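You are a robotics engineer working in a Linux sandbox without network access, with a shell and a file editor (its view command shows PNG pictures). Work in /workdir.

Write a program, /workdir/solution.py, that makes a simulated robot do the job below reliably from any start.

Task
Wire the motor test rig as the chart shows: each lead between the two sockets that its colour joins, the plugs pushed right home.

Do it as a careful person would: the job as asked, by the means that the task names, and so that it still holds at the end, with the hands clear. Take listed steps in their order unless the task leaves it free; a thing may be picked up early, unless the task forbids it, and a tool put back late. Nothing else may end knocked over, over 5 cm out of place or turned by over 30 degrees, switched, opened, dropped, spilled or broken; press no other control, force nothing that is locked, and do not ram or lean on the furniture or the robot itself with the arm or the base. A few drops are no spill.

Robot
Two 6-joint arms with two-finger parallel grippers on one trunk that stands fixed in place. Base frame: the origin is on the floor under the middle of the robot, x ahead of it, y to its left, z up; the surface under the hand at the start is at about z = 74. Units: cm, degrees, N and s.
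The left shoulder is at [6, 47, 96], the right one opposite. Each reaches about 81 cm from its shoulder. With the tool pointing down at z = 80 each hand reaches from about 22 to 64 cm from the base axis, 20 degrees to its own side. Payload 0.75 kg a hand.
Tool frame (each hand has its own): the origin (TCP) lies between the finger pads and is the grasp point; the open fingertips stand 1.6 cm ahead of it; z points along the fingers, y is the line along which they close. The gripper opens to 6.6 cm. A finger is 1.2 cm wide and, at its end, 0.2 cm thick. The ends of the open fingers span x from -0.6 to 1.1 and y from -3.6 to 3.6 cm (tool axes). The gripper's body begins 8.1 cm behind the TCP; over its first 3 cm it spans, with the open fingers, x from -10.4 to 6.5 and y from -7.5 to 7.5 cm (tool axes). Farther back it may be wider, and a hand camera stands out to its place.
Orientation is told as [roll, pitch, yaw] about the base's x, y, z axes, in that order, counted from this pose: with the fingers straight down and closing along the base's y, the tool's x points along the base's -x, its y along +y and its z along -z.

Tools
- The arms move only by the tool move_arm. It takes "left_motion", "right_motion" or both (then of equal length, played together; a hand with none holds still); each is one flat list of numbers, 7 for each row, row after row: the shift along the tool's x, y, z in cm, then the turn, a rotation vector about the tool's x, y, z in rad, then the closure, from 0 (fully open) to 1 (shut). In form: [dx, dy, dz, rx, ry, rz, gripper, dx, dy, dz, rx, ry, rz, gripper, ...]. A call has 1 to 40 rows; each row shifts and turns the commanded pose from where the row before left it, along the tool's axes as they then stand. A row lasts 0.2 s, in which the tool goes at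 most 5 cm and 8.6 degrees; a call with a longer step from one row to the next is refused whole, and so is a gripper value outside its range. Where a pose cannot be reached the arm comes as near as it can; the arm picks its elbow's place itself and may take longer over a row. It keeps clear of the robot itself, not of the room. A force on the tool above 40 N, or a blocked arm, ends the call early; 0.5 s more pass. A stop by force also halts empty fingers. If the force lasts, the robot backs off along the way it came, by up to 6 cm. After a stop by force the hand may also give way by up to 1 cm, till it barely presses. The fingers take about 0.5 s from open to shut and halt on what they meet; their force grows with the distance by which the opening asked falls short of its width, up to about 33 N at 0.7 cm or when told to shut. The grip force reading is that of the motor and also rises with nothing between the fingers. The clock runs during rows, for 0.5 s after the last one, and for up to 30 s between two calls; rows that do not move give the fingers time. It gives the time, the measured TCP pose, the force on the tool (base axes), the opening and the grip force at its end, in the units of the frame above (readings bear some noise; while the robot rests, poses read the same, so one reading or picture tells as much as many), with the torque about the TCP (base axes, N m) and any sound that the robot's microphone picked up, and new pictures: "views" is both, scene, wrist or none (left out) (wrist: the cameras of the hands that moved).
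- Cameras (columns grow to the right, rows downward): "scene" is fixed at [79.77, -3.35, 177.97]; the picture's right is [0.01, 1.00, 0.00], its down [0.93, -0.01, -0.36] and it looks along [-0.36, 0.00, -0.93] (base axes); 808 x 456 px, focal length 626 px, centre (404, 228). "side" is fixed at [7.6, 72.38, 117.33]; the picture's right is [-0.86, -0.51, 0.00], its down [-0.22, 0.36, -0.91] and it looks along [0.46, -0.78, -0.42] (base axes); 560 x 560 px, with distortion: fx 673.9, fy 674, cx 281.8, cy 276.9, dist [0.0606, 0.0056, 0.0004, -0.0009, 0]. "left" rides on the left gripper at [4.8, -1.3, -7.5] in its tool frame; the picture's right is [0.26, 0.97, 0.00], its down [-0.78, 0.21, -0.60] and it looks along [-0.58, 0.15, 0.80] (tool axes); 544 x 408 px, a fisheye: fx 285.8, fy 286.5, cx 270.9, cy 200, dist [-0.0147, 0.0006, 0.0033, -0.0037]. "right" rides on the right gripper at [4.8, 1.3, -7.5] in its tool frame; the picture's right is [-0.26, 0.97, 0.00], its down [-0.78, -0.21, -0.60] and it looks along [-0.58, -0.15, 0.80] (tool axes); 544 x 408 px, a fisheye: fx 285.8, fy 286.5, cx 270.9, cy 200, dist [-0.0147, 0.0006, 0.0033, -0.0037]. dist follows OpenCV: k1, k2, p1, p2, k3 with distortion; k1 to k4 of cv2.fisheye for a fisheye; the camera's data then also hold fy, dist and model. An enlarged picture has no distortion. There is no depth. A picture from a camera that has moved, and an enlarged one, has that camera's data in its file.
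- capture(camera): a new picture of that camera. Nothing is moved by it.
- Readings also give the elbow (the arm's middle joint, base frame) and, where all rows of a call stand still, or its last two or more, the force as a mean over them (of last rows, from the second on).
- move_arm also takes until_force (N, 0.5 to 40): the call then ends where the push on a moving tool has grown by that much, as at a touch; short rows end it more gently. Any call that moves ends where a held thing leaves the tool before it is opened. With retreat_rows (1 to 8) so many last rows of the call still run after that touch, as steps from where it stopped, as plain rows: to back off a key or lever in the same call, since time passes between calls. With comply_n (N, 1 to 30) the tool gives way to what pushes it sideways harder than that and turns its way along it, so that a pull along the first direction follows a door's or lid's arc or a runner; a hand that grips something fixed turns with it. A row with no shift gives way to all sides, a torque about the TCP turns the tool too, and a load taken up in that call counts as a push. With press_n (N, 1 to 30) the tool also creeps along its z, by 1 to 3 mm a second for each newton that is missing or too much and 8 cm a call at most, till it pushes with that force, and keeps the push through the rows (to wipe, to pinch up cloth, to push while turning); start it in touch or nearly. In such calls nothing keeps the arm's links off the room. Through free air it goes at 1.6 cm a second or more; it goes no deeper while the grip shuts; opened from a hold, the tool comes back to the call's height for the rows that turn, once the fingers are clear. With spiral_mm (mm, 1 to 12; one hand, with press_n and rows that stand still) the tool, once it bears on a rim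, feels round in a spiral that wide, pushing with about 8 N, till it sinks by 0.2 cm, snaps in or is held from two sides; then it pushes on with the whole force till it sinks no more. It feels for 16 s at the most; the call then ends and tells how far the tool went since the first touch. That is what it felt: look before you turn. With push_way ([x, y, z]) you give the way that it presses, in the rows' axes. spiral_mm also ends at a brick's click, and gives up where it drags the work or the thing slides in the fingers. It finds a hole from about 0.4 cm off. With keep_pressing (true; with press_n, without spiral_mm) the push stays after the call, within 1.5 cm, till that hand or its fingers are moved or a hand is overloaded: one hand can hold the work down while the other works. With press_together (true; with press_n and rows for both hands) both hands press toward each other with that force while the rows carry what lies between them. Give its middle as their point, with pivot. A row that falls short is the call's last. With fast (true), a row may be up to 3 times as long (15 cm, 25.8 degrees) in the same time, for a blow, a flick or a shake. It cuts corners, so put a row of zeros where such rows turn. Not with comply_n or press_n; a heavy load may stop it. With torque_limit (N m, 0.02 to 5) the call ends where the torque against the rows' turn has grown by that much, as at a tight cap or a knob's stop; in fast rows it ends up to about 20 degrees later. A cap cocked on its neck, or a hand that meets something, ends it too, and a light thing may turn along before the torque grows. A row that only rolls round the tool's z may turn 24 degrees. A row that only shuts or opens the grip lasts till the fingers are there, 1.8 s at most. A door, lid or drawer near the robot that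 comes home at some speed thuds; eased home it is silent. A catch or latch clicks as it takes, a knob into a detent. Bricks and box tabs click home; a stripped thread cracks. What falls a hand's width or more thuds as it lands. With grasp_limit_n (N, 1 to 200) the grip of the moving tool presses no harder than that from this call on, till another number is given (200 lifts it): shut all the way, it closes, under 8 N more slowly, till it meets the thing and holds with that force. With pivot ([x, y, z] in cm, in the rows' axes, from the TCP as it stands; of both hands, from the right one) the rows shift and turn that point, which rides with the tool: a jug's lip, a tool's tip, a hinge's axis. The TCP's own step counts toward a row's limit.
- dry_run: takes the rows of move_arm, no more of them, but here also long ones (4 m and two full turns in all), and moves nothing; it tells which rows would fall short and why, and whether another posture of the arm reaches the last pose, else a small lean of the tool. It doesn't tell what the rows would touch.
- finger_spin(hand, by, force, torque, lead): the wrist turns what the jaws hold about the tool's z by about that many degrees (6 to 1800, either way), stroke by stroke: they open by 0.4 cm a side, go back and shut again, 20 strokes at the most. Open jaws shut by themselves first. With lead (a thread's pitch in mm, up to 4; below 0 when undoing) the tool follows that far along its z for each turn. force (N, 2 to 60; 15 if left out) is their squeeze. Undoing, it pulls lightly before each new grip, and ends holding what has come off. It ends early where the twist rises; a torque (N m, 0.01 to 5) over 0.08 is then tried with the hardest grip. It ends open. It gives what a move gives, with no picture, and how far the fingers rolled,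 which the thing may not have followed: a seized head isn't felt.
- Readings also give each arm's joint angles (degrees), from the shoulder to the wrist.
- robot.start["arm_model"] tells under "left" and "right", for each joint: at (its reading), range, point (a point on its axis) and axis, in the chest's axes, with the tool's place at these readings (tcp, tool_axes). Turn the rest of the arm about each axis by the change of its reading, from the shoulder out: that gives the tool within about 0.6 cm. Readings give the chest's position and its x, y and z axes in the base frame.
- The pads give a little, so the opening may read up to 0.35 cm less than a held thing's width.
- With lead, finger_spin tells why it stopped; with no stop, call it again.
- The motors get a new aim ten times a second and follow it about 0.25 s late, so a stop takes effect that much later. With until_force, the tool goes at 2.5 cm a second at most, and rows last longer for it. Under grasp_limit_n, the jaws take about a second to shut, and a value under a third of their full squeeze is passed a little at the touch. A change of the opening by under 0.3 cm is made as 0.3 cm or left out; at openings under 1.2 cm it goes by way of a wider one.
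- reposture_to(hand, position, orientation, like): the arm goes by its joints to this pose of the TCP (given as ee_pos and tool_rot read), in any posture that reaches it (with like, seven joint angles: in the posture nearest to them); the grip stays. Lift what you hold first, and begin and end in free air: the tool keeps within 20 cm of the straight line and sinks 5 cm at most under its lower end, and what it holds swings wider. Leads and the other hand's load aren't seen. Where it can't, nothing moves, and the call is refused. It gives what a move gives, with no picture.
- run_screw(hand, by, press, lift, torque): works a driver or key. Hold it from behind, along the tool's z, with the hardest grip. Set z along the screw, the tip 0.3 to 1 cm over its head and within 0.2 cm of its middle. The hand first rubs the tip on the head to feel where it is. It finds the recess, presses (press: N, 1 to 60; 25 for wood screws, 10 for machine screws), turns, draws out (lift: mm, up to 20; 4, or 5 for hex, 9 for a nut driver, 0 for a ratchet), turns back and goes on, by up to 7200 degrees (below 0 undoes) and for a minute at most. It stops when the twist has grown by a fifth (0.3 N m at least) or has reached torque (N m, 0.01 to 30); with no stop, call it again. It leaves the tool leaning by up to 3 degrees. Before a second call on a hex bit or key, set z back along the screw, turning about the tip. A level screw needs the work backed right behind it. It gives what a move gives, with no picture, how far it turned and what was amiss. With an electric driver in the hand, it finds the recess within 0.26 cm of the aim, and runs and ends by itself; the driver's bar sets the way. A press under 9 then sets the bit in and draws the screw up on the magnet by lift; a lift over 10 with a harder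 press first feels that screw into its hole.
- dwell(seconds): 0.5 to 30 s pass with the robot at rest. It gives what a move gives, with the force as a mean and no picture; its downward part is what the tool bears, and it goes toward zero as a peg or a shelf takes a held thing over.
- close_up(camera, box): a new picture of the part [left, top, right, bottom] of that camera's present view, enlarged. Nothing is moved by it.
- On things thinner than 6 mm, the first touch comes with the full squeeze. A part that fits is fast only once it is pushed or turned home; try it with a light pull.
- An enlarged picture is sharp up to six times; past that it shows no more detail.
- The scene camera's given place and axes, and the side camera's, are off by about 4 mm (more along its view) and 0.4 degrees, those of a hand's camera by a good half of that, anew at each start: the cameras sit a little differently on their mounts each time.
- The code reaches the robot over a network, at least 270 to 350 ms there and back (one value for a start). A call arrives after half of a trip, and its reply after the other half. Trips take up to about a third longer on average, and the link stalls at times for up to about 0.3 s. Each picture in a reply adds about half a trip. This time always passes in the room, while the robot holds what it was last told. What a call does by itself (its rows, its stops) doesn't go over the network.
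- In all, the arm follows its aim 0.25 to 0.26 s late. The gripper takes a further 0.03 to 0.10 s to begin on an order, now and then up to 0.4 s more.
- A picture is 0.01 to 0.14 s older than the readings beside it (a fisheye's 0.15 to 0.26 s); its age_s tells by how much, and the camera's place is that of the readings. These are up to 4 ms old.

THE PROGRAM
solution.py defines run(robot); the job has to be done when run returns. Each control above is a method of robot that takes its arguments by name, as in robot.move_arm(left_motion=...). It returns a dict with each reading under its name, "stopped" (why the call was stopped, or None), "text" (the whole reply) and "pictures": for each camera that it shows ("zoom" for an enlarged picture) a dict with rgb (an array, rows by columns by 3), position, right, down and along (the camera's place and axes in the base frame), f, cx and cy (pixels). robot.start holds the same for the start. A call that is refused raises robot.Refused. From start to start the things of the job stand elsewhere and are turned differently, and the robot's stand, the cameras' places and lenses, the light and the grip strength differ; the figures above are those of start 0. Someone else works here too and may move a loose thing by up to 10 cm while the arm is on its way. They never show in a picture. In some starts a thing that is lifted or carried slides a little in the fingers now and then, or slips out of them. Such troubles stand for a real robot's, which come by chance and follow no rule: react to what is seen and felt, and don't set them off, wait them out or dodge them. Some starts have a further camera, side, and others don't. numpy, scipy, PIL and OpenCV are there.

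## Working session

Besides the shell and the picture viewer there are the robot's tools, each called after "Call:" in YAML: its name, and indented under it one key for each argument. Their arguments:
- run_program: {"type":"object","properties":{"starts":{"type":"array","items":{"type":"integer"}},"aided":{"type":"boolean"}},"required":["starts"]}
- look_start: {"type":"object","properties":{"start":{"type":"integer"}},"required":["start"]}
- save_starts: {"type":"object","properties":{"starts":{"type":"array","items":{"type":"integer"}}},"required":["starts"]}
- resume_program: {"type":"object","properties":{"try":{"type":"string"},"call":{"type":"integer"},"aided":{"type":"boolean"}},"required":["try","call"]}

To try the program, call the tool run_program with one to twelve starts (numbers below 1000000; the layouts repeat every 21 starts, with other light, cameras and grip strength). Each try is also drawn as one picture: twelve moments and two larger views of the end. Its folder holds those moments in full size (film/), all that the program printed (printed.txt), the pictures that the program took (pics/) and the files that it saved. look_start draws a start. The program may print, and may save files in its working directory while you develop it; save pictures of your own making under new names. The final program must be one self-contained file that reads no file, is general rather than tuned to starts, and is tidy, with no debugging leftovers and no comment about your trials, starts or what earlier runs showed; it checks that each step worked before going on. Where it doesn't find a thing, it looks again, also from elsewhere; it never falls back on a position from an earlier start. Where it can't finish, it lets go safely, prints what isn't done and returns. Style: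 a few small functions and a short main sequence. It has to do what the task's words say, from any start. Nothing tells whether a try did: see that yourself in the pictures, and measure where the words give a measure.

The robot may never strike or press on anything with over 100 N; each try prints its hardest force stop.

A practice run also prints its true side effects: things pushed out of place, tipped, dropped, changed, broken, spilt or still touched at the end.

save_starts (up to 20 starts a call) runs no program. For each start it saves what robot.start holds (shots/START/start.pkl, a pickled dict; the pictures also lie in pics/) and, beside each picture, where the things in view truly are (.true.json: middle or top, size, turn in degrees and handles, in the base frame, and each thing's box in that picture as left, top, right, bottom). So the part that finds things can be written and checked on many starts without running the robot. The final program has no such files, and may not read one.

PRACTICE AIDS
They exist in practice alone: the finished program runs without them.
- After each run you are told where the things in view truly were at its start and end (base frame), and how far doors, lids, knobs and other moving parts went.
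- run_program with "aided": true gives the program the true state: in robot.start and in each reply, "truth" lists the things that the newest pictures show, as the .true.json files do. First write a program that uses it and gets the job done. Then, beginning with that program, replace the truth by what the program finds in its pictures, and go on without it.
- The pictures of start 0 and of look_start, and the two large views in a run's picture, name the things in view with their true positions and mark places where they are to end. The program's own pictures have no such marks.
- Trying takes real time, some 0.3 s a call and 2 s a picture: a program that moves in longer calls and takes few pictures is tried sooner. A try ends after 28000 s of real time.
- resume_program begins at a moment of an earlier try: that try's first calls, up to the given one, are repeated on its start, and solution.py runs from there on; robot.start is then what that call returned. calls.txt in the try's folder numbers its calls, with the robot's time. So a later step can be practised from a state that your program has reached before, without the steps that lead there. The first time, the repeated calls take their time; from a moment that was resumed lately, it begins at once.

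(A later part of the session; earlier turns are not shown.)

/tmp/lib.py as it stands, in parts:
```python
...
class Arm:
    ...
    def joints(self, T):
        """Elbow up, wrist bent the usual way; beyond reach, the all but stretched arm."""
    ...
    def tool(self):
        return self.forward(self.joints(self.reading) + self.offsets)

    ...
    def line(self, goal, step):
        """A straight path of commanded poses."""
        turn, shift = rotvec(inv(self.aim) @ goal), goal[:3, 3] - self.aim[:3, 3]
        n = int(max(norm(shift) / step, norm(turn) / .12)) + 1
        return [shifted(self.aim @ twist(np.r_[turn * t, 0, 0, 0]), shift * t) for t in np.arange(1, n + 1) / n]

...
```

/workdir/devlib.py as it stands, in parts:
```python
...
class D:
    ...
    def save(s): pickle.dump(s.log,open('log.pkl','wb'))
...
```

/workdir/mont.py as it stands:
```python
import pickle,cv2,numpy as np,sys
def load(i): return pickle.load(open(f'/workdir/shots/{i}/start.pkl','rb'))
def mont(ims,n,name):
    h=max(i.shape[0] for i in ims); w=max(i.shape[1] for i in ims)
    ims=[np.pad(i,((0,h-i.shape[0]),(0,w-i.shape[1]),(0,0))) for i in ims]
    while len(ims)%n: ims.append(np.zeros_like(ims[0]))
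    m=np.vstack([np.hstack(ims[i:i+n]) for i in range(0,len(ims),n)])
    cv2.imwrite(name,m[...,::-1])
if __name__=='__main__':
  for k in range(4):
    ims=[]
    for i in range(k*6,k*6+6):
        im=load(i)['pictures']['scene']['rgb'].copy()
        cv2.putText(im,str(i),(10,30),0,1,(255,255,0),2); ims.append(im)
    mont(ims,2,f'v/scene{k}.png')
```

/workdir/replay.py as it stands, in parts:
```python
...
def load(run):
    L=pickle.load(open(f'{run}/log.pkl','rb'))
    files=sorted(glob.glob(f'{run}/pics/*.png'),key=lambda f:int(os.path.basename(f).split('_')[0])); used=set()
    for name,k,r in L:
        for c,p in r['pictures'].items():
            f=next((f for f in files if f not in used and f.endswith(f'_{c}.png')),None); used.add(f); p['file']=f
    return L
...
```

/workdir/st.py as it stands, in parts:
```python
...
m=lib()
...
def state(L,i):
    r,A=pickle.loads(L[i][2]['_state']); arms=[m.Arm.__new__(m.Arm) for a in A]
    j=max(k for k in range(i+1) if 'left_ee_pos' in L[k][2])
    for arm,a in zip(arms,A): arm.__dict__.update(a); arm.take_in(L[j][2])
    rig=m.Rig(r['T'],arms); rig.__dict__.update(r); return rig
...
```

```bash
cd /workdir && cat src/e_plan.py src/f_job.py devwrap.py build.sh
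```

```text
# ---------------------------------------------------------------- choosing poses

PINCH = np.array([.3, 0, 1.2])  # where a plug's axis passes between the fingers
AJAR = 2.3  # the opening with which the fingers go round a plug
ROOMY = .45  # a pose of this merit is good enough
TETHER = 31  # how far a plug is taken from its lead's other plug


def hold(tilt=50, flip=0, roll=0):
    """A held plug's pose in the tool's frame; by default, the hold in which it is plugged in."""
    return pose(rot("ZXY", [roll, flip, -tilt]).T, PINCH) @ pose(p=-GRIPPED)


TILTS = (80, 65, 95, 50, 110, 125, 140)
PLAIN_HOLDS = [hold(tilt) for tilt in TILTS]  # those from which the hand can turn about the plug to the default
HOLDS = [hold(tilt, flip, roll) for roll in (0, -20, 20) for flip in (0, 180) for tilt in TILTS]
HAND = np.vstack([np.linspace(a, b, int(norm(b - a)) + 2) for part in (*jaws(AJAR), *PALM)
                  for a, b in itertools.combinations(np.array(part, float), 2)])


def backed(tool, by):
    return tool @ pose(p=(0, 0, -by))


def merit(rig, arm, tool):
    """The room that the hand has at a pose, in cm, unless the joints' ease there is less."""
    ease = min(arm.ease(T) for T in (tool, backed(tool, 5), raised(tool, HIGH))) / 10
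    if ease <= 0:
        return ease
    points, share = apply(tool, HAND), np.clip((1.6 - HAND[:, 2]) / 6, 0, 1)
    for room in (1.5, 1, .7, .5, .3, .1):
        if (points[:, 2] > rig.ground(points, room * (.3 + .7 * share), SURROUNDINGS.items()) + room * share - .45 * (1 - share)).all():
            return min(room, ease) + ease / 100
    return 0


def best_seat(rig, arm, name, held):
    """The merit of the best way to seat a held plug in a socket, and the plug's pose there."""
    seats = [pose(leaning(heading, 0), rig.socket(name)) for heading in range(-110, 111, 10)]
    return max(((merit(rig, arm, seat @ inv(held)), seat) for seat in seats), key=first)


def best_take(rig, arms, plugs, holds):
    """The merit of the best way to take one of these lying plugs, and its arm, plug and hold."""
    return max(((merit(rig, arm, plug @ inv(held)), arm, plug, held)
                for arm, plug, held in itertools.product(arms, plugs, holds)), key=first)


def spots(rig, scene, colour, plug):
    """Bare places on the table for a lying plug, as its poses there, the handiest first.

    A spot is handy if it is near, and if the cord comes to it without a sharp turn or a pull."""
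    clutter = np.max([scene.shows(other) > .5 for other in COLOURS if other != colour], 0) | ~scene.seen | scene.on_rig
    room = cv2.distanceTransform(np.uint8(~clutter), cv2.DIST_L2, 3)[::3 * SCALE, ::3 * SCALE] / SCALE
    places = scene.points[::3 * SCALE, ::3 * SCALE][room > 1.5]
    places, room = places[places[:, 0] > 26], room[room > 1.5][places[:, 0] > 26]
    anchors = [rig.socket(name) for name in rig.plugged if rig.plugged[name] == colour]
    source, found = anchors[0] if anchors else apply(plug, (0, 0, -15)), []
    for place, space in zip(places, room):
        way = (source - place)[:2]
        for heading in range(-180, 180, 15):
            turn = abs((np.degrees(np.arctan2(way[1], way[0])) - heading + 180) % 360 - 180)
            if not anchors or norm(way) + turn / 20 < TETHER:
                cost = norm(place - plug[:3, 3]) / 20 + turn / 45 + max(4 - space, 0) / 2 + max(18 - norm(way), 0) / 8
                found.append((cost, place, heading))
    return (lying(place, heading) for _, place, heading in sorted(found, key=first))


def next_move(rig, scene, colour, name, plugs):
    """The arm, the plug and the hold to take it with, the spot to set it down at (or None),
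    and whether that arm then plugs it in."""
    seats = {arm: best_seat(rig, arm, name, hold())[0] for arm in rig.arms}
    users = [arm for arm in rig.arms if seats[arm] >= min(max(seats.values()), 2 * ROOMY)]
    room, arm, plug, held = best_take(rig, users, plugs, [hold()])
    if room > ROOMY:
        return arm, plug, held, None, True
    for arms, holds in ((users, PLAIN_HOLDS), (rig.arms, HOLDS)):
        room, arm, plug, _ = best_take(rig, arms, plugs, holds)
        plugs_in = holds is PLAIN_HOLDS
        if room <= ROOMY * plugs_in:
            continue
        holds = [held for held in holds if merit(rig, arm, plug @ inv(held)) > min(room, .7) - .1]
        for spot in spots(rig, scene, colour, plug):
            if merit(rig, arm, spot @ inv(hold())) > 1 if plugs_in else all(
                    best_take(rig, users, [spot @ pose(rot("X", turn))], PLAIN_HOLDS[:3])[0] > 1 for turn in (0, -40, 40)):
                room, _, _, held = best_take(rig, [arm], [spot], holds)
                if room > ROOMY:
                    return arm, plug, held, spot, plugs_in
    raise Setback("no hand can get at the plug")


# ---------------------------------------------------------------- the job

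LYING, IN_HAND = np.array([20, 2, 10, .03, .4, .4]), np.array([2, 5, 1.5, .25, .1, .6])  # spreads for fit_plug


def overlook(rig):
    """Parks both hands and maps the table with their cameras."""
    views = []
    for arm in rig.arms:
        arm.park()
    for arm in rig.arms:
        views += [arm.look(box) for box in HALVES]
        x, y = grid(1, (28, 60, -45, 45))
        table = np.dstack([x, y, 0 * x + TABLE])
        arm.table_colour = np.median(np.vstack([
            view.sample(view.rgb, table)[view.sample(np.float32(~hidden(view, .3) & ~rig.covers(view)[0]), table) > .99]
            for view in views[-2:]]), 0)
    return Map(rig, views, (21, 68, rig.T[1, 3] - 45, rig.T[1, 3] + 55))


def read_chart(rig):
    for across, arm in itertools.product((0, -9, 9), rig.arms):
        wiring = wiring_in(arm.look_at(apply(rig.T, (24, across, 7)), -20 * arm.sign, 62, 38, (100, 0, 444, 240)), rig)
        arm.park()
        if wiring:
            return wiring
    raise Setback("the chart couldn't be read")


def find_near(rig, arm, colour, plug, within):
    """The pose of a lying plug that is expected under the hand."""
    view, (x, y) = arm.look(NEAR), plug[:2, 3]
    found = [T for _, T in Map(rig, [view], (x - 8, x + 8, y - 8, y + 8)).plugs(colour)
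             if norm(apply(T, GRIPPED) - apply(plug, GRIPPED)) < within and T[:3, 2] @ plug[:3, 2] > .7 - within / 4]
    share, T = max((fit_plug(view, colour, T, LYING) for T in found[:2] or [plug]), key=first)
    dbg("near", len(found), share, T[:3, 3], (inv(plug) @ T)[:3, 3], np.degrees(rotvec(inv(plug) @ T)))
    if share < .4:
        raise Setback("the plug isn't where it seemed to be")
    return lying(apply(T, GRIPPED), heading_of(T))


def find_held(arm, colour, held):
    """The pose of the plug in the hand."""
    share, T = fit_plug(arm.look(HELD), colour, arm.tool @ held, IN_HAND)
    change = inv(arm.tool @ hold()) @ T
    dbg("held", share, arm.width, change[:3, 3], np.degrees(rotvec(change)))
    return inv(arm.tool) @ T if share > .5 else held


def pinch(arm, plug, held):
    """Closes the fingers, which are on both sides of a lying plug, with their tips down on what it lies on."""
    arm.settle(shifted(plug @ inv(held), .5 * UP), .2, PINCH)
    arm.touch_down()
    arm.open_to(0, 4)
    arm.ease_off()
    dbg("grip", arm.width, (inv(plug) @ arm.tool @ held)[:3, 3])
    if not .9 < arm.width < 1.25:
        raise Setback("the fingers didn't close on the plug alone")


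def pick(rig, arm, colour, plug, held):
    arm.open_to(4)
    arm.travel(backed(plug @ inv(held), 5), 2)
    plug = find_near(rig, arm, colour, plug, 3)
    if merit(rig, arm, plug @ inv(held)) <= 0:
        raise Setback("the plug lies awkwardly")
    arm.open_to(AJAR + .5)
    arm.settle(shifted(plug @ inv(held), 1.5 * UP), .3, PINCH)
    plug = find_near(rig, arm, colour, plug, 1)
    arm.open_to(AJAR)
    pinch(arm, plug, held)


def set_down(arm, held, spot):
    """Lowers the held plug onto a spot; gives the pose in which it lies."""
    arm.travel(shifted(spot @ inv(held), 3 * UP))
    arm.settle(shifted(spot @ inv(held), UP), .5, PINCH)
    arm.touch_down()
    arm.ease_off()
    return lying((*apply(arm.tool, PINCH)[:2], spot[2, 3]), heading_of(arm.tool @ held))


def turn_grip(rig, arm, colour, plug):
    """Takes the default hold on a plug that has been set down, while the loosened fingers keep it from turning."""
    arm.open_to(1.6, 2)
    arm.play(arm.line(arm.aim @ inv(arm.tool) @ plug @ inv(hold()), .5))
    seen = find_near(rig, arm, colour, plug, 1.5)
    pinch(arm, lying(apply(seen, GRIPPED), heading_of(plug)), hold())


def let_go(arm):
    arm.open_to(AJAR + .2, 2)
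    arm.play(arm.line(backed(arm.aim, 5), 1))


def give_up(rig, scene, arm, colour):
    """Frees the hand after a setback; a plug that it still holds is set down on the table."""
    try:
        if arm.grip == 1 and arm.width > .8 and arm.tool[2, 3] > DECK + 1:
            for spot in spots(rig, scene, colour, arm.tool @ hold()):
                if merit(rig, arm, spot @ inv(hold())) > 1:
                    set_down(arm, hold(), spot)
                    break
        let_go(arm)
    except Setback:
        arm.open_to(AJAR + .2, 2)


def land(arm, held, upright, point, within):
    """Sets the held plug down with its tip on a point; gives the place at which the tip comes to rest."""
    tool, tip = pose(upright, point) @ pose(p=-TIP) @ inv(held), apply(held, TIP)
    arm.play(arm.line(shifted(arm.aim @ inv(arm.tool) @ tool, 1.5 * UP), 1))
    arm.settle(shifted(tool, .3 * UP), within, tip)
    arm.touch_down()
    return apply(arm.tool, tip)


def push_home(arm, tip, mouth):
    """Pushes ever harder, and wiggles, as a plug jams under a sideways force; tells whether it snapped in."""
    snapped = False
    for step, force in enumerate((9, 15, 20, 24, 26, 28, 30, 30, 32, 32, 32, 32)):
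        depth = (mouth - apply(arm.tool, tip))[2]
        if snapped or (force > 20 and depth < .5):
            break
        sideways = rot("Z", 135 * step)[:2, 0] * 7 * (force > 24) if depth > .7 else arm.force[:2]
        snapped = arm.bear(np.r_[sideways, force])
        dbg("  bear", force, apply(arm.tool, tip) - mouth, arm.force, snapped, _truth(mouth))
    arm.play(arm.line(arm.reading, .7))
    return snapped


def seat(rig, arm, colour, name):
    """Pushes the held plug home in a socket. Set down beside it first, the tip shows how far off it is."""
    arm.nudge(5 * UP)
    held = find_held(arm, colour, hold())
    home = best_seat(rig, arm, name, held)[1]
    upright, mouth, sure = home[:3, :3], home[:3, 3], False
    aside = max((.7 * rot("Z", angle)[:, 0] for angle in range(0, 360, 60)),
                key=lambda shift: merit(rig, arm, shifted(home, shift + UP) @ inv(held)))
    arm.travel(shifted(home @ inv(held), 8 * UP), 2)
    for attempt in range(6):
        held = find_held(arm, colour, held)
        room = merit(rig, arm, home @ inv(held))
        dbg("seat", name, room, np.degrees(np.arctan2(-upright[1, 0], -upright[0, 0])))
        if arm.width < .9 or room <= 0:
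            raise Setback("the plug slipped")
        tip = land(arm, held, upright, mouth, .07) if sure else land(arm, held, upright, mouth + aside, .2)
        dbg("landed", sure, upright.T @ (tip - mouth), arm.force, _truth(mouth))
        if sure and tip[2] < mouth[2] - .2:
            arm.ease_off()
            if push_home(arm, apply(held, TIP), mouth):
                let_go(arm)
                rig.plugged[name] = colour
                dbg("DONE", name, _truth(mouth))
                arm.look(NEAR)
                return
            arm.nudge(4 * UP)
            continue
        view = arm.look(HELD)
        share, plug = fit_plug(view, colour, arm.tool @ held, IN_HAND)
        plug = plug if share > .5 else arm.tool @ held
        shown, way = way_to_socket(rig, view, name, plug)
        mouth, sure = apply(plug, TIP) + way if shown > .3 else np.r_[mouth[:2], tip[2]], True
        dbg("way", share, shown, upright.T @ way, upright.T @ (mouth - rig.socket(name)))
        arm.ease_off()
        arm.nudge(2.5 * UP)
    raise Setback("the plug didn't snap in")


def plug_in(rig, colour, name):
    plugs = None
    for attempt in range(6):
        arm = None
        try:
            if not plugs:
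                scene = overlook(rig)
                found = scene.plugs(colour)
                dbg("plugs", colour, *[f"{s:.2f}{_pl(T)}" for s, T in found[:3]])
                plugs = [T for _, T in found][:2 - list(rig.plugged.values()).count(colour)]
                if not plugs:
                    raise Setback("no plug is in sight")
            arm, plug, held, spot, plugs_in = next_move(rig, scene, colour, name, plugs)
            dbg("MOVE", name, arm.side, _pl(plug), Rotation.from_matrix(held[:3, :3].T).as_euler("ZXY", True), _pl(spot), plugs_in)
            for other in rig.arms:
                if other is not arm:
                    other.park()
            pick(rig, arm, colour, plug, held)
            if spot is not None:
                plug = set_down(arm, held, spot)
                if plugs_in:
                    turn_grip(rig, arm, colour, plug)
            if plugs_in:
                return seat(rig, arm, colour, name)
            let_go(arm)
            plugs = [find_near(rig, arm, colour, plug, 4)]
        except Setback as setback:
            dbg("SETBACK", setback)
            plugs = None
            if arm:
                give_up(rig, scene, arm, colour)
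    dbg("GAVE UP", name)


def run(robot):
    arms = [Arm(robot, side) for side in ("left", "right")]
    rig = survey(robot, arms)
    overlook(rig)
    dbg(read_chart(rig))
    for colour, name in _ORDER:
        plug_in(rig, colour, name)
    overlook(rig)

# ---- dev only
import pickle as _pickle, time as _time, traceback as _tb
class _Log:
    def __init__(s, robot):
        s._r, s.log, s.start, s.Refused = robot, [], robot.start, robot.Refused
        s._keep('start', {}, robot.start)
    def _keep(s, name, k, r):
        r = dict(r); r['pictures'] = {c: {a: b for a, b in p.items() if a != 'rgb'} for c, p in r.get('pictures', {}).items()}
        if _rigs: r['_state'] = _pickle.dumps(({a: b for a, b in _rigs[-1].__dict__.items() if a not in ('arms', 'sightings', 'robot')}, [{a: b for a, b in arm.__dict__.items() if a != 'robot'} for arm in _rigs[-1].arms]))
        s.log.append((name, k, r))
    def __getattr__(s, name):
        def f(**k):
            r = getattr(s._r, name)(**k); s._keep(name, k, r); return r
        return f
_notes, _rigs = [], []
_init = Rig.__init__
def _reg(s, *a): _init(s, *a); _rigs.append(s)
Rig.__init__ = _reg
def _restore(robot, blob):
    r, A = _pickle.loads(blob); arms = [Arm.__new__(Arm) for a in A]
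    for arm, a in zip(arms, A):
        arm.__dict__.update(a, robot=robot)
        if 'left_ee_pos' in robot.start:
            arm.take_in(robot.start)
    rig = Rig(r['T'], arms); rig.__dict__.update(r); return rig
def _truth(p):
    t = [t for t in _robot.log[-1][2].get('truth', []) if t['name'].endswith(' plug')]
    if t:
        t = min(t, key=lambda t: norm(np.array(t['centre']) - p - 2 * UP)); return f"T{t['centre']}/{t['tilt']}"
_ORDER=[('yellow','SWITCH OUT'),('yellow','METER A'),('green','METER COM'),('green','SPEED LOW'),('blue','MOTOR +'),('blue','SPEED WIPER'),('black','MOTOR -'),('black','SUPPLY -'),('red','SUPPLY +'),('red','SWITCH IN')]
def _hd(T): return round(np.degrees(np.arctan2(-T[1, 2], -T[0, 2])))
def _pl(T): return None if T is None else f"({T[0,3]:.1f},{T[1,3]:.1f},{T[2,3]:.1f})@{_hd(T)}"
def dbg(*a):
    _notes.append(f"[{len(_robot.log)-1}] " + ' '.join(str(np.round(x, 2)) if isinstance(x, (float, np.ndarray)) else str(x) for x in a))
    if _live: print(_notes[-1])
_run, _live = run, False
def run(robot):
    global _robot
    _robot = _Log(robot); np.set_printoptions(suppress=True, precision=2, linewidth=200)
    try: _run(_robot)
    except Exception: _notes.append(_tb.format_exc()[-700:]); print('EXC', _tb.format_exc()[-200:])
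    finally:
        if not _live:
            _pickle.dump(_robot.log, open('log.pkl', 'wb')); open('notes.txt', 'w').write('\n'.join(_notes) + '\n')
cd /workdir; cat src/*.py $1 devwrap.py > solution.py; python3 -m pyflakes solution.py 2>/dev/null || python3 -c "import ast;ast.parse(open('/workdir/solution.py').read())"
```

```bash
cd /workdir && ls && cat sm.py seg.sh nt.sh nthere.py pics.py st.py resume.py && ls tries 2>/dev/null | tail -5; ls runs 2>/dev/null | tail
```

```text
build.sh
cal.pkl
cal2.pkl
chk.py
col.py
devlib.py
devwrap.py
e8.py
face.png
fr.py
geo.py
ins.py
kin.py
last.sh
look.pkl
m.py
mont.py
nt.sh
nthere.py
old
pics
pics.py
replay.py
resume.py
runs
seg.sh
shots
sm.py
solution.py
src
st.py
start0
stats.py
stiff.py
stiff2.py
t_fit.py
t_held.py
t_map.py
t_next.py
t_plan.py
t_seat.py
t_sock.py
t_spots.py
t_touch.py
v
vis.py
import sys,re
short={"the plug lies awkwardly":'awk',"the plug isn't where":'notthere',"the fingers didn't":'nogrip',"the plug slipped":'slip',"the plug didn't snap":'nosnap',"no hand":'nohand',"the arm fell":'short',"no plug":'noplug'}
for run in sys.argv[1:]:
    print(run); line=''; 
    for l in open(f'runs/{run}/notes.txt'):
        w=l.replace('[',' ').replace(']',' ').split()
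        if len(w)<2: continue
        k=w[1]
        if k=='MOVE': line+=f" {w[0]}{w[4][0].upper()}"+('d' if w[-2]=='None' else 't' if w[-1]=='True' else 'l')
        elif k=='landed': line+='.' if w[2]=='False' else ('v' if float(w[5])>.2 else 'x')
        elif k=='way' and float(w[3])<.3: line+='?'
        elif k=='bear': line+='-' if 'True' not in l else '!'
        elif k=='sweep': line+='S'
        elif k=='SETBACK':
            t=l.split('SETBACK ')[1].strip(); line+=f"<{w[0]} "+next((v for a,v in short.items() if t.startswith(a)),re.sub(r'stopped in row \d+ \(\w+ hand\): ','',t)[:22])+'>'
        elif k in('DONE','GAVE'): print('  ',w[0],'ok ' if k=='DONE' else 'NO ',' '.join(w[2:4] if k=='DONE' else w[3:5]).ljust(11),line); line=''
        elif k=='Traceback' or 'Error' in l: print(l[:150].strip())
    if line: print('  ...',line)
# seg.sh RUN fromcall tocall [grep -v pattern]
awk -v a=$2 -v b=$3 '{n=substr($1,2)+0} /^\[/ && n>=a && n<=b' runs/$1/notes.txt | cut -c1-150 | grep -v -E "${4:-zzzz}"
# nt.sh RUN [from-line] [count]
cut -c1-170 runs/$1/notes.txt | sed -n "${2:-1},\$p" | grep -v -e 'settle [0-6] ' -e '^ ' -e "near [1-9] 0.[6-9]" -e 'socket 0.[7-9]' -e 'held 0.[7-9]' -e '\] [lr][a-z]* -\?[0-9]* [0-9]* [0-9]*$' | head -${3:-200}
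from st import *
import re
ims=[]
for run in sys.argv[2:]:
  L=load('runs/'+run); prev=''
  for l in open(f'runs/{run}/notes.txt'):
    if re.search(sys.argv[1],l):
        i=int(l[1:l.index(']')]); k=max(j for j in range(i+1) if L[j][0]=='close_up')
        im=cv2.imread(L[k][2]['pictures']['zoom']['file'])[...,::-1]; im=cv2.resize(im,(272,233),interpolation=cv2.INTER_AREA)
        cv2.putText(im,f'{run[9:]}:{k} '+' '.join(prev.split()[2:4]),(3,15),0,.5,(255,0,255),2); ims.append(im)
    prev=l
print(len(ims)); mont(ims[:36],6,'v/m.png')
import sys,os,cv2
from replay import load
from mont import mont
run=sys.argv[1]; L=load('runs/'+run); n=int(sys.argv[2]); ims=[]; sc=float(os.environ.get('S',1))
for a in sys.argv[3:]:
    lo,_,hi=a.partition('-')
    for i in range(int(lo),int(hi or lo)+1):
        if i<len(L) and L[i][2]['pictures']:
            im=cv2.imread(list(L[i][2]['pictures'].values())[0]['file'])[...,::-1].copy(); im=cv2.resize(im,None,fx=sc,fy=sc,interpolation=cv2.INTER_AREA)
            cv2.putText(im,str(i),(5,15),0,.5,(255,0,255),1); ims.append(im)
mont(ims,n,'v/m.png')
from replay import *
from mont import mont
m=lib()
class Dummy: start={}
def state(L,i):
    r,A=pickle.loads(L[i][2]['_state']); arms=[m.Arm.__new__(m.Arm) for a in A]
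    j=max(k for k in range(i+1) if 'left_ee_pos' in L[k][2])
    for arm,a in zip(arms,A): arm.__dict__.update(a); arm.take_in(L[j][2])
    rig=m.Rig(r['T'],arms); rig.__dict__.update(r); return rig
def view(L,i):
    rig=state(L,i); arm=rig.arms[L[i][1]['camera']=='right']
    class R:
        def close_up(s,**k): return fill(L[i][2])
    arm.robot=R(); return rig,arm,arm.look((0,0,1,1))
def draw(v,Ts,col=((255,255,255),(0,255,255))):
    im=v.rgb.copy()
    for T,c in zip(Ts,col):
        p,n=m.outline(v,T,[m.BODY,m.PIN,m.TAIL])
        for q in v.pixels(m.apply(T,p)): cv2.circle(im,tuple(np.int32(q*8)),4,c,-1,shift=3)
    return im
def truth(L,i,col): return [t for t in L[i][2].get('truth',[]) if t['name']==col+' plug']
# usage: resume.py RUN CALL 'python statements using rig, arms'
import sys,os
from replay import *
run,call,code=sys.argv[1],int(sys.argv[2]),sys.argv[3]
L=pickle.load(open(f'runs/{run}/log.pkl','rb'))
open('/tmp/res.py','w').write(f"\n\ndef run(robot):\n    rig = _restore(robot, {L[call][2]['_state']!r})\n    arms = rig.arms\n"+''.join('    '+l+'\n' for l in code.split('\n')))
os.system('sh build.sh /tmp/res.py')
015_start9
016_start9
017_start9
018_start9
019_start9
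020_start9
021_start0
021_start19
021_start3
021_start9
```

View /workdir/start0/pics/000_scene.png

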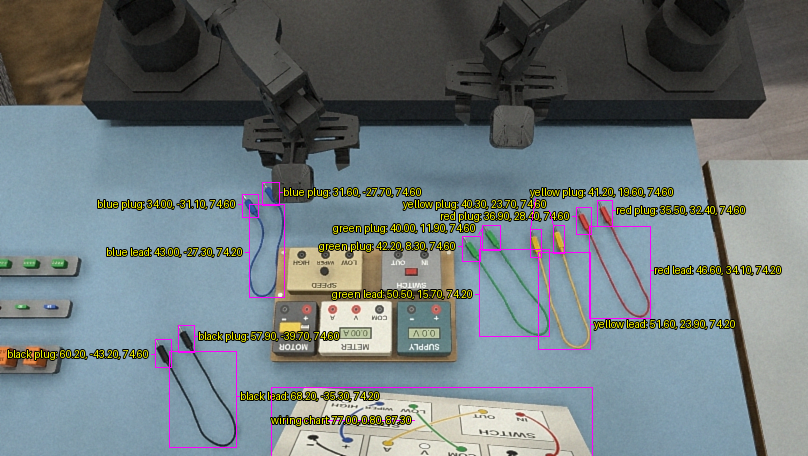

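```bash
cd /workdir && python3 sm.py 021_start0 021_start3 021_start9 021_start19; cat replay.py; ls runs/021_start0 | head; ls shots | head -40
```

```text
021_start0
   75 ok  SWITCH OUT   35Ld.v---!
   212 ok  METER A      81Ll 99Rt.xxxxv-----!
   257 ok  METER COM    218Ld.v--!
   370 ok  SPEED LOW    263Ll 280Rt.xxv------!
   436 ok  MOTOR +      377Rt.v---!
   649 ok  SPEED WIPER  443Rl 461Rt.xxxxv---<582 nosnap> 594Rt.v------!
   727 ok  MOTOR -      656Rt.xv-----!
   764 NO  SUPPLY -    <734 nohand><740 nohand><746 nohand><752 nohand><758 nohand><764 nohand>
   816 ok  SUPPLY +     770Ld.v-----!
   1078 ok  SWITCH IN    823Lt<833 nogrip> 841Lt<859 notthere> 867Lt<888 notthere> 896Lt<915 notthere> 923Lt<942 notthere> 950Lt.xxxv------------v----------!
021_start3
   102 ok  SWITCH OUT   35Ld.xxv----!
   353 NO  METER A      108Ll 124Rt.xxx---v---x<240 nosnap> 251Rt.v------!<302 the force on the tool > 309Rt<319 nogrip> 326Rt<335 nogrip> 342Rt<351 nogrip>
   413 NO  METER COM    358Ld<360 notthere> 367Ld<369 notthere> 376Ld<384 nogrip> 391Ld<393 notthere> 400Ld<402 notthere> 409Ld<411 notthere>
   484 ok  SPEED LOW    418Ld<420 notthere> 427Lt.v-----!
   558 ok  MOTOR +      490Rt<510 notthere> 518Rd.v----!
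   720 NO  SPEED WIPER  565Rt<588 notthere> 596Rt<614 notthere> 622Rt<640 notthere> 648Rt<666 notthere> 674Rt<693 notthere> 701Rt<718 notthere>
   772 ok  MOTOR -      726Rd.v---!
   862 ok  SUPPLY -     779Rt.?x?xv---!
   1038 NO  SUPPLY +     869Lt.v--!<914 the force on the tool > 921Lt<938 notthere> 945Lt<963 notthere> 970Lt<985 notthere> 992Lt<1010 notthere> 1017Lt<1036 notthere>
   1080 ok  SWITCH IN    1043Ld.v---!
021_start9
   264 NO  SWITCH OUT   35Lt<47 the held thing left th> 54Lt.xv--------<132 the force on the tool > 139Lt<157 notthere> 164Ld.<215 the force on the tool > 227Lt<236 the held thing left th> 243Lt<262 notthere>
   489 ok  METER A      269Ll 291Rt.xxxxx<404 nosnap> 412Rl 431Rt.v------!
   568 ok  METER COM    496Ll 514Rt.v---!
   855 ok  SPEED LOW    575Ll 595Rt.xxxxx<695 nosnap> 708Rd.xxxxx<804 nosnap> 816Rd.v----!
   917 ok  MOTOR +      862Rt.v--------!
   983 ok  SPEED WIPER  924Rt.v------!
   1188 NO  MOTOR -      990Rt.v---!<1045 the force on the tool > 1053Rd<1056 notthere> 1064Rt.?xv------------<1153 the force on the tool > 1161Rl<1164 awk> 1172Rl<1175 awk> 1183Rl<1186 awk>
   1265 NO  SUPPLY -     1194Rl<1197 notthere> 1205Rl<1208 awk> 1216Rl<1219 awk> 1227Rl<1230 awk> 1238Rl<1252 the force on the tool > 1260Rt<1263 notthere>
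   1462 ok  SUPPLY +     1271Lt.xxxxx<1418 nosnap> 1425Ld.v--!
   1597 NO  SWITCH IN    1468Lt<1484 notthere> 1491Ld.v---!<1528 the force on the tool > 1535Rt<1546 nogrip> 1553Rt<1559 notthere> 1566Rt<1577 nogrip> 1584Rt<1595 nogrip>
021_start19
   89 ok  SWITCH OUT   35Lt.v----!
   547 ok  METER A      95Ll 113Rt.xxxxx<209 nosnap> 221Rt<237 notthere> 244Rt.v---v---v---v---v---<381 nosnap> 393Rd.x?x?x?x?x?<503 nosnap> 510Rd.v----!
   782 NO  METER COM    553Lt.xxxxx<672 nosnap> 684Ld.v----!<729 the force on the tool > 736Ll<753 notthere> 760Ld<762 notthere> 769Ld<771 notthere> 778Ld<780 notthere>
   836 NO  SPEED LOW    787Ld<789 awk> 796Ld<798 notthere> 805Ld<807 notthere> 814Ld<816 awk> 823Ld<825 notthere> 832Ld<834 notthere>
   886 ok  MOTOR +      841Rd.v---!
   968 ok  SPEED WIPER  892Rt<908 notthere> 915Rd.v----------!
   1126 ok  MOTOR -      974Rd<988 slip> 999Rd.xv------------xxv--!
   1165 NO  SUPPLY -     1132Rl<1142 nogrip><1149 nohand><1153 nohand><1157 nohand><1161 nohand><1165 nohand>
   1899 ok  SUPPLY +     1169Ld.xxxxx<1279 nosnap> 1291Ld.xxxxx<1411 nosnap> 1423Ld.xxxxx<1543 nosnap> 1557Lt.xxxxx<1693 nosnap> 1708Lt.xxxxx<1845 nosnap> 1852Lt.v---!
   1958 ok  SWITCH IN    1905Lt<1914 the held thing left th> 1921Ld.v--!
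import pickle,glob,cv2,numpy as np,types,sys,os
def load(run):
    L=pickle.load(open(f'{run}/log.pkl','rb'))
    files=sorted(glob.glob(f'{run}/pics/*.png'),key=lambda f:int(os.path.basename(f).split('_')[0])); used=set()
    for name,k,r in L:
        for c,p in r['pictures'].items():
            f=next((f for f in files if f not in used and f.endswith(f'_{c}.png')),None); used.add(f); p['file']=f
    return L
def fill(r):
    r=dict(r); r['pictures']={c:dict(p,rgb=cv2.imread(p['file'])[...,::-1].copy()) for c,p in r['pictures'].items() if p['file']}; return r
class End(BaseException): pass
class Replay:
    class Refused(Exception): pass
    def __init__(s,run,upto=1e9):
        s.L=load(run); s.i=0; s.start=fill(s.L[0][2]); s.upto=upto
    def __getattr__(s,name):
        def f(**k):
            s.i+=1
            if s.i>=min(len(s.L),s.upto+1): raise End('end')
            if s.L[s.i][0]!=name: raise End(f'diverged at {s.i}: {name} vs {s.L[s.i][0]}')
            return fill(s.L[s.i][2])
        return f
def module(path):
    m=types.ModuleType('sol'); exec(compile(open(path).read(),path,'exec'),m.__dict__); m._live=True; return m
def lib():
    m=types.ModuleType('sol'); src=''.join(open(f).read() for f in sorted(glob.glob('/workdir/src/*.py')))
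    open('/tmp/lib.py','w').write(src); exec(compile(src,'/tmp/lib.py','exec'),m.__dict__); m.dbg=lambda *a:None; return m
np.set_printoptions(suppress=True,precision=2,linewidth=200)
calls.txt
film
film.png
log.pkl
notes.txt
pics
printed.txt
solution.py
0
1
10
11
12
13
14
15
16
17
18
19
2
20
21
22
23
24
25
26
27
28
29
3
30
31
32
33
34
35
36
37
38
39
4
5
6
7
8
9
```

```bash
cd /workdir && sh seg.sh 021_start0 0 420 | head -150
```

```text
[4] left 25 20 10
[6] left -10 45 12
[8] left -70 45 12
[10] left -60 10 12
[12] left -115 10 9
[15] right 25 20 12
[17] right -10 45 12
[19] right -70 45 12
[21] right -60 10 11
[23] right -115 10 11
[24] 0.70125073 0.24 [ 50.67 -10.34  78.15] [-0.19  0.47 -0.38  0.64 -3.53  1.66] [-0.   -0.    0.    0.01 -0.22  0.33] [-0.73  0.57 -0.39  0.94 -3.19
[30] chart [0.   0.4  0.05 0.29 0.13 0.21 0.19 0.2  0.   0.3 ]
[31] {'red': ('SWITCH IN', 'SUPPLY +'), 'yellow': ('SWITCH OUT', 'METER A'), 'green': ('SPEED LOW', 'METER COM'), 'blue': ('SPEED WIPER', 'MOTOR +'), 
[35] plugs yellow 1.24(40.7,23.1,74.5)@15 1.23(41.6,19.0,74.5)@15 0.64(47.7,20.0,74.5)@180
[35] MOVE SWITCH OUT left (40.7,23.1,74.5)@15 [ -0.   0. -50.] None True
[37] near 1 0.81 [40.71 23.2  74.54] [-0.01  0.07 -0.03] [-1.61 -0.29 -2.1 ]
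[39] settle 2 [ 0.15 -0.1   0.24] [-0.26 -0.22  0.09]
[40] near 1 0.84 [40.71 23.18 74.54] [-0.01 -0.02  0.01] [-0.22 -0.34 -7.11]
[44] settle 4 [-0.06  0.05 -0.15] [ 0.27  1.39 -0.19]
[47] grip 1.04 [-0.11  0.18 -0.  ]
[49] held 0.8 1.04 [ 0.03 -0.01  0.03] [-1.42 -1.55  0.24]
[51] held 0.76 1.04 [ 0.06 -0.02  0.01] [-0.79 -1.25  0.64]
[51] seat SWITCH OUT 1.52 -80.0
[54] settle 2 [0.1  0.09 0.16] [-0.29  0.02  0.18]
[55] landed False [0.32 0.41 0.  ] [-5.1  5.5  7.2] T[45.0, -4.1, 80.8]/5
[56] way 0.7 0.82 [-0.37 -0.41  0.  ] [-0.01 -0.02 -0.03]
[59] held 0.77 1.04 [ 0.12 -0.04 -0.09] [-0.46 -0.06  0.98]
[59] seat SWITCH OUT 1.52 -80.0
[66] settle 6 [0.04 0.04 0.14] [0.43 0.32 0.06]
[67] landed True [-0.02 -0.    0.4 ] [-5.   5.5  8. ] T[44.6, -4.5, 80.4]/3
[69]   bear 9 [-0.04  0.02 -0.43] [ 3.4 -4.9  5.3] False T[44.6, -4.5, 80.3]/3
[70]   bear 15 [-0.08  0.08 -0.85] [ 7.9 -9.9  9.6] False T[44.6, -4.5, 79.9]/2
[71]   bear 20 [-0.05  0.12 -0.99] [ 1.  -3.3 15.1] False T[44.6, -4.5, 79.7]/2
[72]   bear 24 [-0.12  0.23 -1.48] [ 1.9 -3.1 20. ] True T[44.6, -4.4, 79.2]/0
[75] DONE SWITCH OUT T[44.6, -4.4, 79.3]/0
[81] plugs yellow 1.25(42.3,16.0,74.5)@-60 0.68(45.0,10.4,74.5)@105 0.62(47.9,6.1,74.5)@120
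[81] MOVE METER A left (42.3,16.0,74.5)@-60 [ 20.   0. -95.] (34.5,-0.9,74.5)@-15 False
[83] near 1 0.82 [42.53 15.9  74.53] [-0.02  0.11 -0.23] [-5.65 -0.85  0.75]
[84] settle 1 [ 0.1  -0.1   0.03] [ 0.14  0.24 -0.2 ]
[85] near 1 0.78 [42.4  16.04 74.52] [-0.03 -0.06  0.18] [ 1.   -1.31 -6.2 ]
[88] settle 3 [0.08 0.14 0.2 ] [-0.1  -0.35  0.14]
[91] grip 1.09 [ 0.11 -0.06  0.02]
[94] settle 2 [-0.08  0.14 -0.3 ] [ 0.28  0.32 -0.29]
[99] near 1 0.81 [34.44 -1.13 74.53] [-0.02 -0.09  0.04] [ 0.17 -0.94  3.12]
[99] MOVE METER A right (34.4,-1.1,74.6)@-14 [ -0.   0. -95.] (36.0,-20.9,74.5)@90 True
[102] near 1 0.79 [34.62 -1.12 74.53] [-0.02  0.05 -0.17] [ 2.56 -0.7  -8.39]
[104] settle 2 [0.02 0.14 0.2 ] [ 0.59 -0.35  0.14]
[105] near 1 0.72 [34.58 -1.11 74.54] [-0.02  0.01  0.04] [ 0.54 -0.52 -1.99]
[107] settle 2 [-0.13 -0.01 -0.04] [-0.12  0.13  0.23]
[110] grip 1.04 [-0.49 -0.12 -0.15]
[113] settle 2 [-0.03  0.03 -0.23] [-0.29  0.19  0.33]
[118] near 1 0.7 [ 35.18 -20.57  74.54] [-0.01  0.79 -0.46] [-16.68  -0.58  -1.37]
[120] settle 2 [0.09 0.05 0.19] [ 0.87 -0.45 -0.04]
[123] grip 1.04 [-0.17  0.07 -0.05]
[125] held 0.75 1.04 [0.3  0.04 0.01] [-0.38  1.04 -0.13]
[127] held 0.69 1.04 [0.29 0.08 0.04] [ 0.07  0.94 -0.2 ]
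[127] seat METER A 1.53 -10.0
[131] settle 3 [0.06 0.06 0.17] [ 0.41 -0.4  -0.05]
[132] landed False [ 0.13 -0.58  0.09] [-6.3 -4.4  6.5] T[54.0, -15.5, 80.8]/2
[133] way 0.8 0.85 [0.01 0.52 0.  ] [ 0.17 -0.07  0.06]
[136] held 0.67 1.04 [0.29 0.08 0.02] [ 0.08  0.33 -0.63]
[136] seat METER A 1.53 -10.0
[149] settle 12 [-0.04 -0.    0.05] [ 0.26 -0.08 -0.46]
[150] landed True [-0.22  0.09  0.13] [-5.8 -4.7  6.6] T[54.2, -15.0, 80.7]/3
[151] way 0.82 0.73 [-0.08 -0.1   0.  ] [-0.03 -0.09  0.17]
[154] held 0.8 1.04 [ 0.34  0.05 -0.05] [ 0.41  1.8  -0.81]
[154] seat METER A 1.53 -10.0
[170] settle 14 [ 0.12 -0.    0.27] [ 0.85 -0.48 -0.46]
[171] landed True [-0.1   0.06 -0.06] [-5.3 -3.3  4.8] T[54.3, -15.0, 80.8]/4
[172] way 0.79 0.75 [-0.06 -0.05  0.  ] [ 0.02 -0.06  0.16]
[175] held 0.79 1.04 [0.42 0.04 0.03] [ 0.52  4.   -1.11]
[175] seat METER A 1.02 -10.0
[180] settle 4 [ 0.02 -0.01  0.05] [-0.01  0.15 -0.01]
[181] landed True [ 0.   -0.01  0.08] [-4.3 -4.   6.6] T[54.2, -15.1, 80.7]/3
[182] way 0.76 0.71 [-0.08 -0.04  0.  ] [-0.09 -0.1   0.21]
[185] held 0.79 1.04 [ 0.45  0.04 -0.01] [ 0.25  4.77 -1.33]
[185] seat METER A 1.02 -10.0
[191] settle 5 [ 0.04 -0.    0.14] [ 0.2  -0.2  -0.09]
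[192] landed True [-0.04  0.02 -0.09] [-7.5 -6.2  6. ] T[54.4, -15.1, 80.8]/3
[193] way 0.77 0.71 [0.28 0.03 0.  ] [ 0.13 -0.07  0.13]
[196] held 0.8 1.04 [0.43 0.   0.01] [ 0.43  5.77 -1.46]
[196] seat METER A 1.02 -10.0
[201] settle 4 [ 0.05  0.   -0.02] [0.03 0.14 0.11]
[202] landed True [-0.01 -0.    0.54] [-6.9 -5.6  7.2] T[54.1, -15.0, 80.3]/2
[204]   bear 9 [-0.03 -0.07 -0.73] [3.8 4.6 3.8] False T[54.1, -15.1, 80.1]/2
[205]   bear 15 [-0.02 -0.07 -0.96] [-3.5 -3.  12.3] False T[54.1, -15.0, 79.9]/2
[206]   bear 20 [-0.02 -0.11 -1.04] [ 1.8  0.7 18. ] False T[54.1, -15.0, 79.8]/2
[207]   bear 24 [-0.03 -0.13 -1.09] [ 0.7 -2.3 21.5] False T[54.1, -15.0, 79.7]/2
[208]   bear 26 [-0.02 -0.13 -1.13] [-0.4  1.1 25.9] False T[54.1, -15.0, 79.7]/2
[209]   bear 28 [-0.15 -0.12 -1.6 ] [ 2.5  1.4 25.8] True T[54.0, -15.0, 79.2]/0
[212] DONE METER A T[54.0, -15.0, 79.3]/0
[218] plugs green 1.23(40.4,11.1,74.5)@30 1.22(42.6,7.6,74.5)@30 0.61(47.6,11.3,74.5)@-135
[218] MOVE METER COM left (40.4,11.1,74.5)@30 [ -0.   0. -50.] None True
[220] near 1 0.81 [40.48 11.11 74.54] [-0.01 -0.06 -0.1 ] [ 0.64 -0.38  4.4 ]
[223] settle 3 [ 0.06 -0.02  0.27] [-0.22 -0.41  0.02]
[224] near 1 0.9 [40.44 11.06 74.53] [-0.02 -0.02  0.06] [ 0.54 -0.75  3.61]
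[228] settle 4 [-0.12  0.04 -0.21] [0.46 0.93 0.73]
[231] grip 1.04 [-0.03 -0.   -0.07]
[233] held 0.8 1.04 [ 0.04 -0.01  0.09] [-0.79 -1.27  0.44]
[235] held 0.86 1.04 [ 0.07 -0.06  0.03] [-0.6  -1.66  0.69]
[235] seat METER COM 0.49 -50.0
[238] settle 2 [ 0.15  0.03 -0.1 ] [-0.22  0.01  0.14]
[239] landed False [ 0.06  0.56 -0.  ] [-5.8  6.2  7. ] T[54.5, -7.2, 80.8]/2
[240] way 0.78 0.84 [ 0.11 -0.47  0.  ] [ 0.23  0.06 -0.01]
[243] held 0.76 1.04 [ 0.17 -0.07 -0.05] [-0.43 -0.7   0.74]
[243] seat METER COM 0.46 -50.0
[249] settle 5 [ 0.05 -0.01  0.11] [ 1.13  1.27 -0.24]
[250] landed True [-0.07 -0.01  0.4 ] [-6.6  7.9  7.6] T[54.0, -7.4, 80.4]/1
[252]   bear 9 [ 0.02 -0.03 -0.45] [-3.1  3.9  5.9] False T[54.0, -7.4, 80.3]/1
[253]   bear 15 [-0.03  0.01 -1.09] [-5.   6.2 15. ] False T[54.0, -7.4, 79.7]/1
[254]   bear 20 [-0.11  0.12 -1.53] [ 4.7 -5.  15.9] True T[54.0, -7.4, 79.2]/1
[257] DONE METER COM T[54.0, -7.4, 79.3]/1
[263] plugs green 0.99(44.2,7.1,74.5)@-30 0.54(54.3,1.2,75.5)@150 0.53(61.9,1.9,78.7)@180
[263] MOVE SPEED LOW left (44.2,7.1,74.5)@-30 [ 20.   0. -95.] (34.5,-0.9,74.5)@-15 False
[265] near 1 0.69 [44.15  6.96 74.53] [-0.02 -0.15  0.02] [-4.13 -0.66  2.03]
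[267] settle 2 [-0.02  0.02  0.08] [-0.06  0.22  0.22]
[268] near 1 0.73 [44.23  6.84 74.55] [-0.01 -0.06 -0.14] [ 2.44 -0.26 -4.81]
[270] settle 2 [-0.07  0.07 -0.12] [-0.04  0.24  0.26]
[273] grip 1.04 [ 0.66 -0.22 -0.09]
[275] settle 1 [-0.07 -0.26  0.17] [ 0.3   0.24 -0.19]
[280] near 1 0.76 [34.13 -0.92 74.53] [-0.02 -0.29  0.38] [ 0.87 -0.63  4.06]
[280] MOVE SPEED LOW right (34.1,-0.9,74.6)@-14 [ -0.   0. -95.] (35.6,-2.8,74.5)@-75 True
[283] near 1 0.71 [34.34 -0.88 74.55] [-0.    0.09 -0.2 ] [ 4.06 -0.12 -1.43]
[284] settle 1 [0.07 0.19 0.09] [0.19 0.18 0.39]
[285] near 1 0.7 [34.63 -0.92 74.52] [-0.03  0.01 -0.29] [-0.36 -1.43 -5.19]
[287] settle 2 [0.01 0.   0.07] [ 0.48  0.13 -0.11]
[290] grip 1.01 [-0.49 -0.09 -0.07]
[293] settle 2 [-0.03  0.01 -0.23] [-0.37  0.6  -0.24]
[298] near 1 0.84 [35.23 -2.65 74.52] [-0.03 -0.24  0.37] [20.19 -1.3   0.73]
[300] settle 2 [ 0.04 -0.01 -0.27] [-0.33 -0.25  0.22]
[303] grip 1.09 [-0.17 -0.06  0.17]
[305] held 0.91 1.09 [0.26 0.04 0.03] [ 0.05 -0.77  0.39]
[307] held 0.9 1.09 [ 0.27  0.09 -0.03] [-0.13 -0.35  0.66]
[307] seat SPEED LOW 1.53 -10.0
[311] settle 3 [-0.07  0.08  0.12] [ 0.3  -0.62  0.25]
[312] landed False [ 0.55 -0.16  0.05] [-3.8 -5.6  6.5] T[44.2, -12.7, 80.8]/3
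[313] way 0.79 0.64 [-0.39  0.22  0.  ] [0.2  0.   0.04]
[316] held 0.83 1.09 [ 0.3   0.06 -0.09] [ 0.44 -0.61  1.02]
[316] seat SPEED LOW 1.53 -10.0
[332] settle 14 [-0.06  0.14  0.23] [ 0.61 -0.3  -0.08]
[333] landed True [-0.19 -0.05  0.11] [-2.8 -2.2  5.2] T[44.8, -12.6, 80.7]/3
[334] way 0.79 0.79 [-0.1  -0.03  0.  ] [-0.08 -0.04  0.15]
[337] held 0.85 1.09 [ 0.32  0.07 -0.06] [0.31 0.3  1.27]
[337] seat SPEED LOW 1.53 -10.0
[350] settle 12 [ 0.   -0.02  0.14] [ 0.52 -0.25 -0.18]
[351] landed True [-0.15  0.13 -0.12] [-4.2 -2.6  6.9] T[45.1, -12.6, 80.8]/2
[352] way 0.84 0.82 [ 0.46 -0.12  0.  ] [ 0.13 -0.02  0.04]
[355] held 0.82 1.09 [ 0.36  0.04 -0.07] [0.28 0.17 1.51]
[355] seat SPEED LOW 1.53 -10.0
[358] settle 2 [0.07 0.02 0.04] [-0.06  0.05  0.28]
```

```bash
cd /workdir && cat > fric.py <<'E'
from st import *
rows=[]
for run in sys.argv[1:]:
    L=load('runs/'+run); last={}; pressed={'left':0,'right':0}
    for i,(n,k,r) in enumerate(L):
        if n!='move_arm' or '_state' not in r: continue
        side='left' if 'left_motion' in k else 'right'
        rig=state(L,i); arm=rig.arms[side=='right']
        q=arm.joints(arm.reading); c=arm.joints(arm.aim)
        opt=len([a for a in k if not a.endswith('_motion')])
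        if side in last and not opt and not r['stopped'] and len(k[side+'_motion'])<280:
            rows.append(np.r_[side=='right',i,q,c,q-last[side][0],c-last[side][1],arm.tool[:3,3],arm.force,arm.width,r[side+'_wrist_torque']])
        last[side]=(q,c)
np.save('/tmp/fr.npy',rows)
R=np.array(rows); print(R.shape)
im=np.full((600,1200,3),255,np.uint8)
for j in range(6):
    ox,oy=400*(j%3)+200,300*(j//3)+150
    cv2.line(im,(ox-190,oy),(ox+190,oy),(0,0,0)); cv2.line(im,(ox,oy-140),(ox,oy+140),(0,0,0))
    for t in(-1,1): cv2.line(im,(ox-190,oy+t*80),(ox+190,oy+t*80),(200,200,200))
    for r in R:
        dq=r[14+j]; e=r[8+j]-r[2+j]
        if abs(dq)<2.3 and abs(e)<1.8 and np.abs(r[29:32]).max()<14: cv2.circle(im,(int(ox+dq*80),int(oy-e*80)),1,(255,0,0) if r[0] else (0,0,255),-1)
cv2.imwrite('v/m.png',im)
E
python3 fric.py 021_start0; sed -n 60,70p runs/021_start0/calls.txt | cut -c1-200
```

```text
(702, 36)
60 118.0 s move_arm
61 119.3 s move_arm
62 120.8 s move_arm
63 121.9 s move_arm
64 123.0 s move_arm
65 124.0 s move_arm
66 125.1 s move_arm
67 128.4 s move_arm
68 129.7 s move_arm
69 132.0 s move_arm
70 134.3 s move_arm
```

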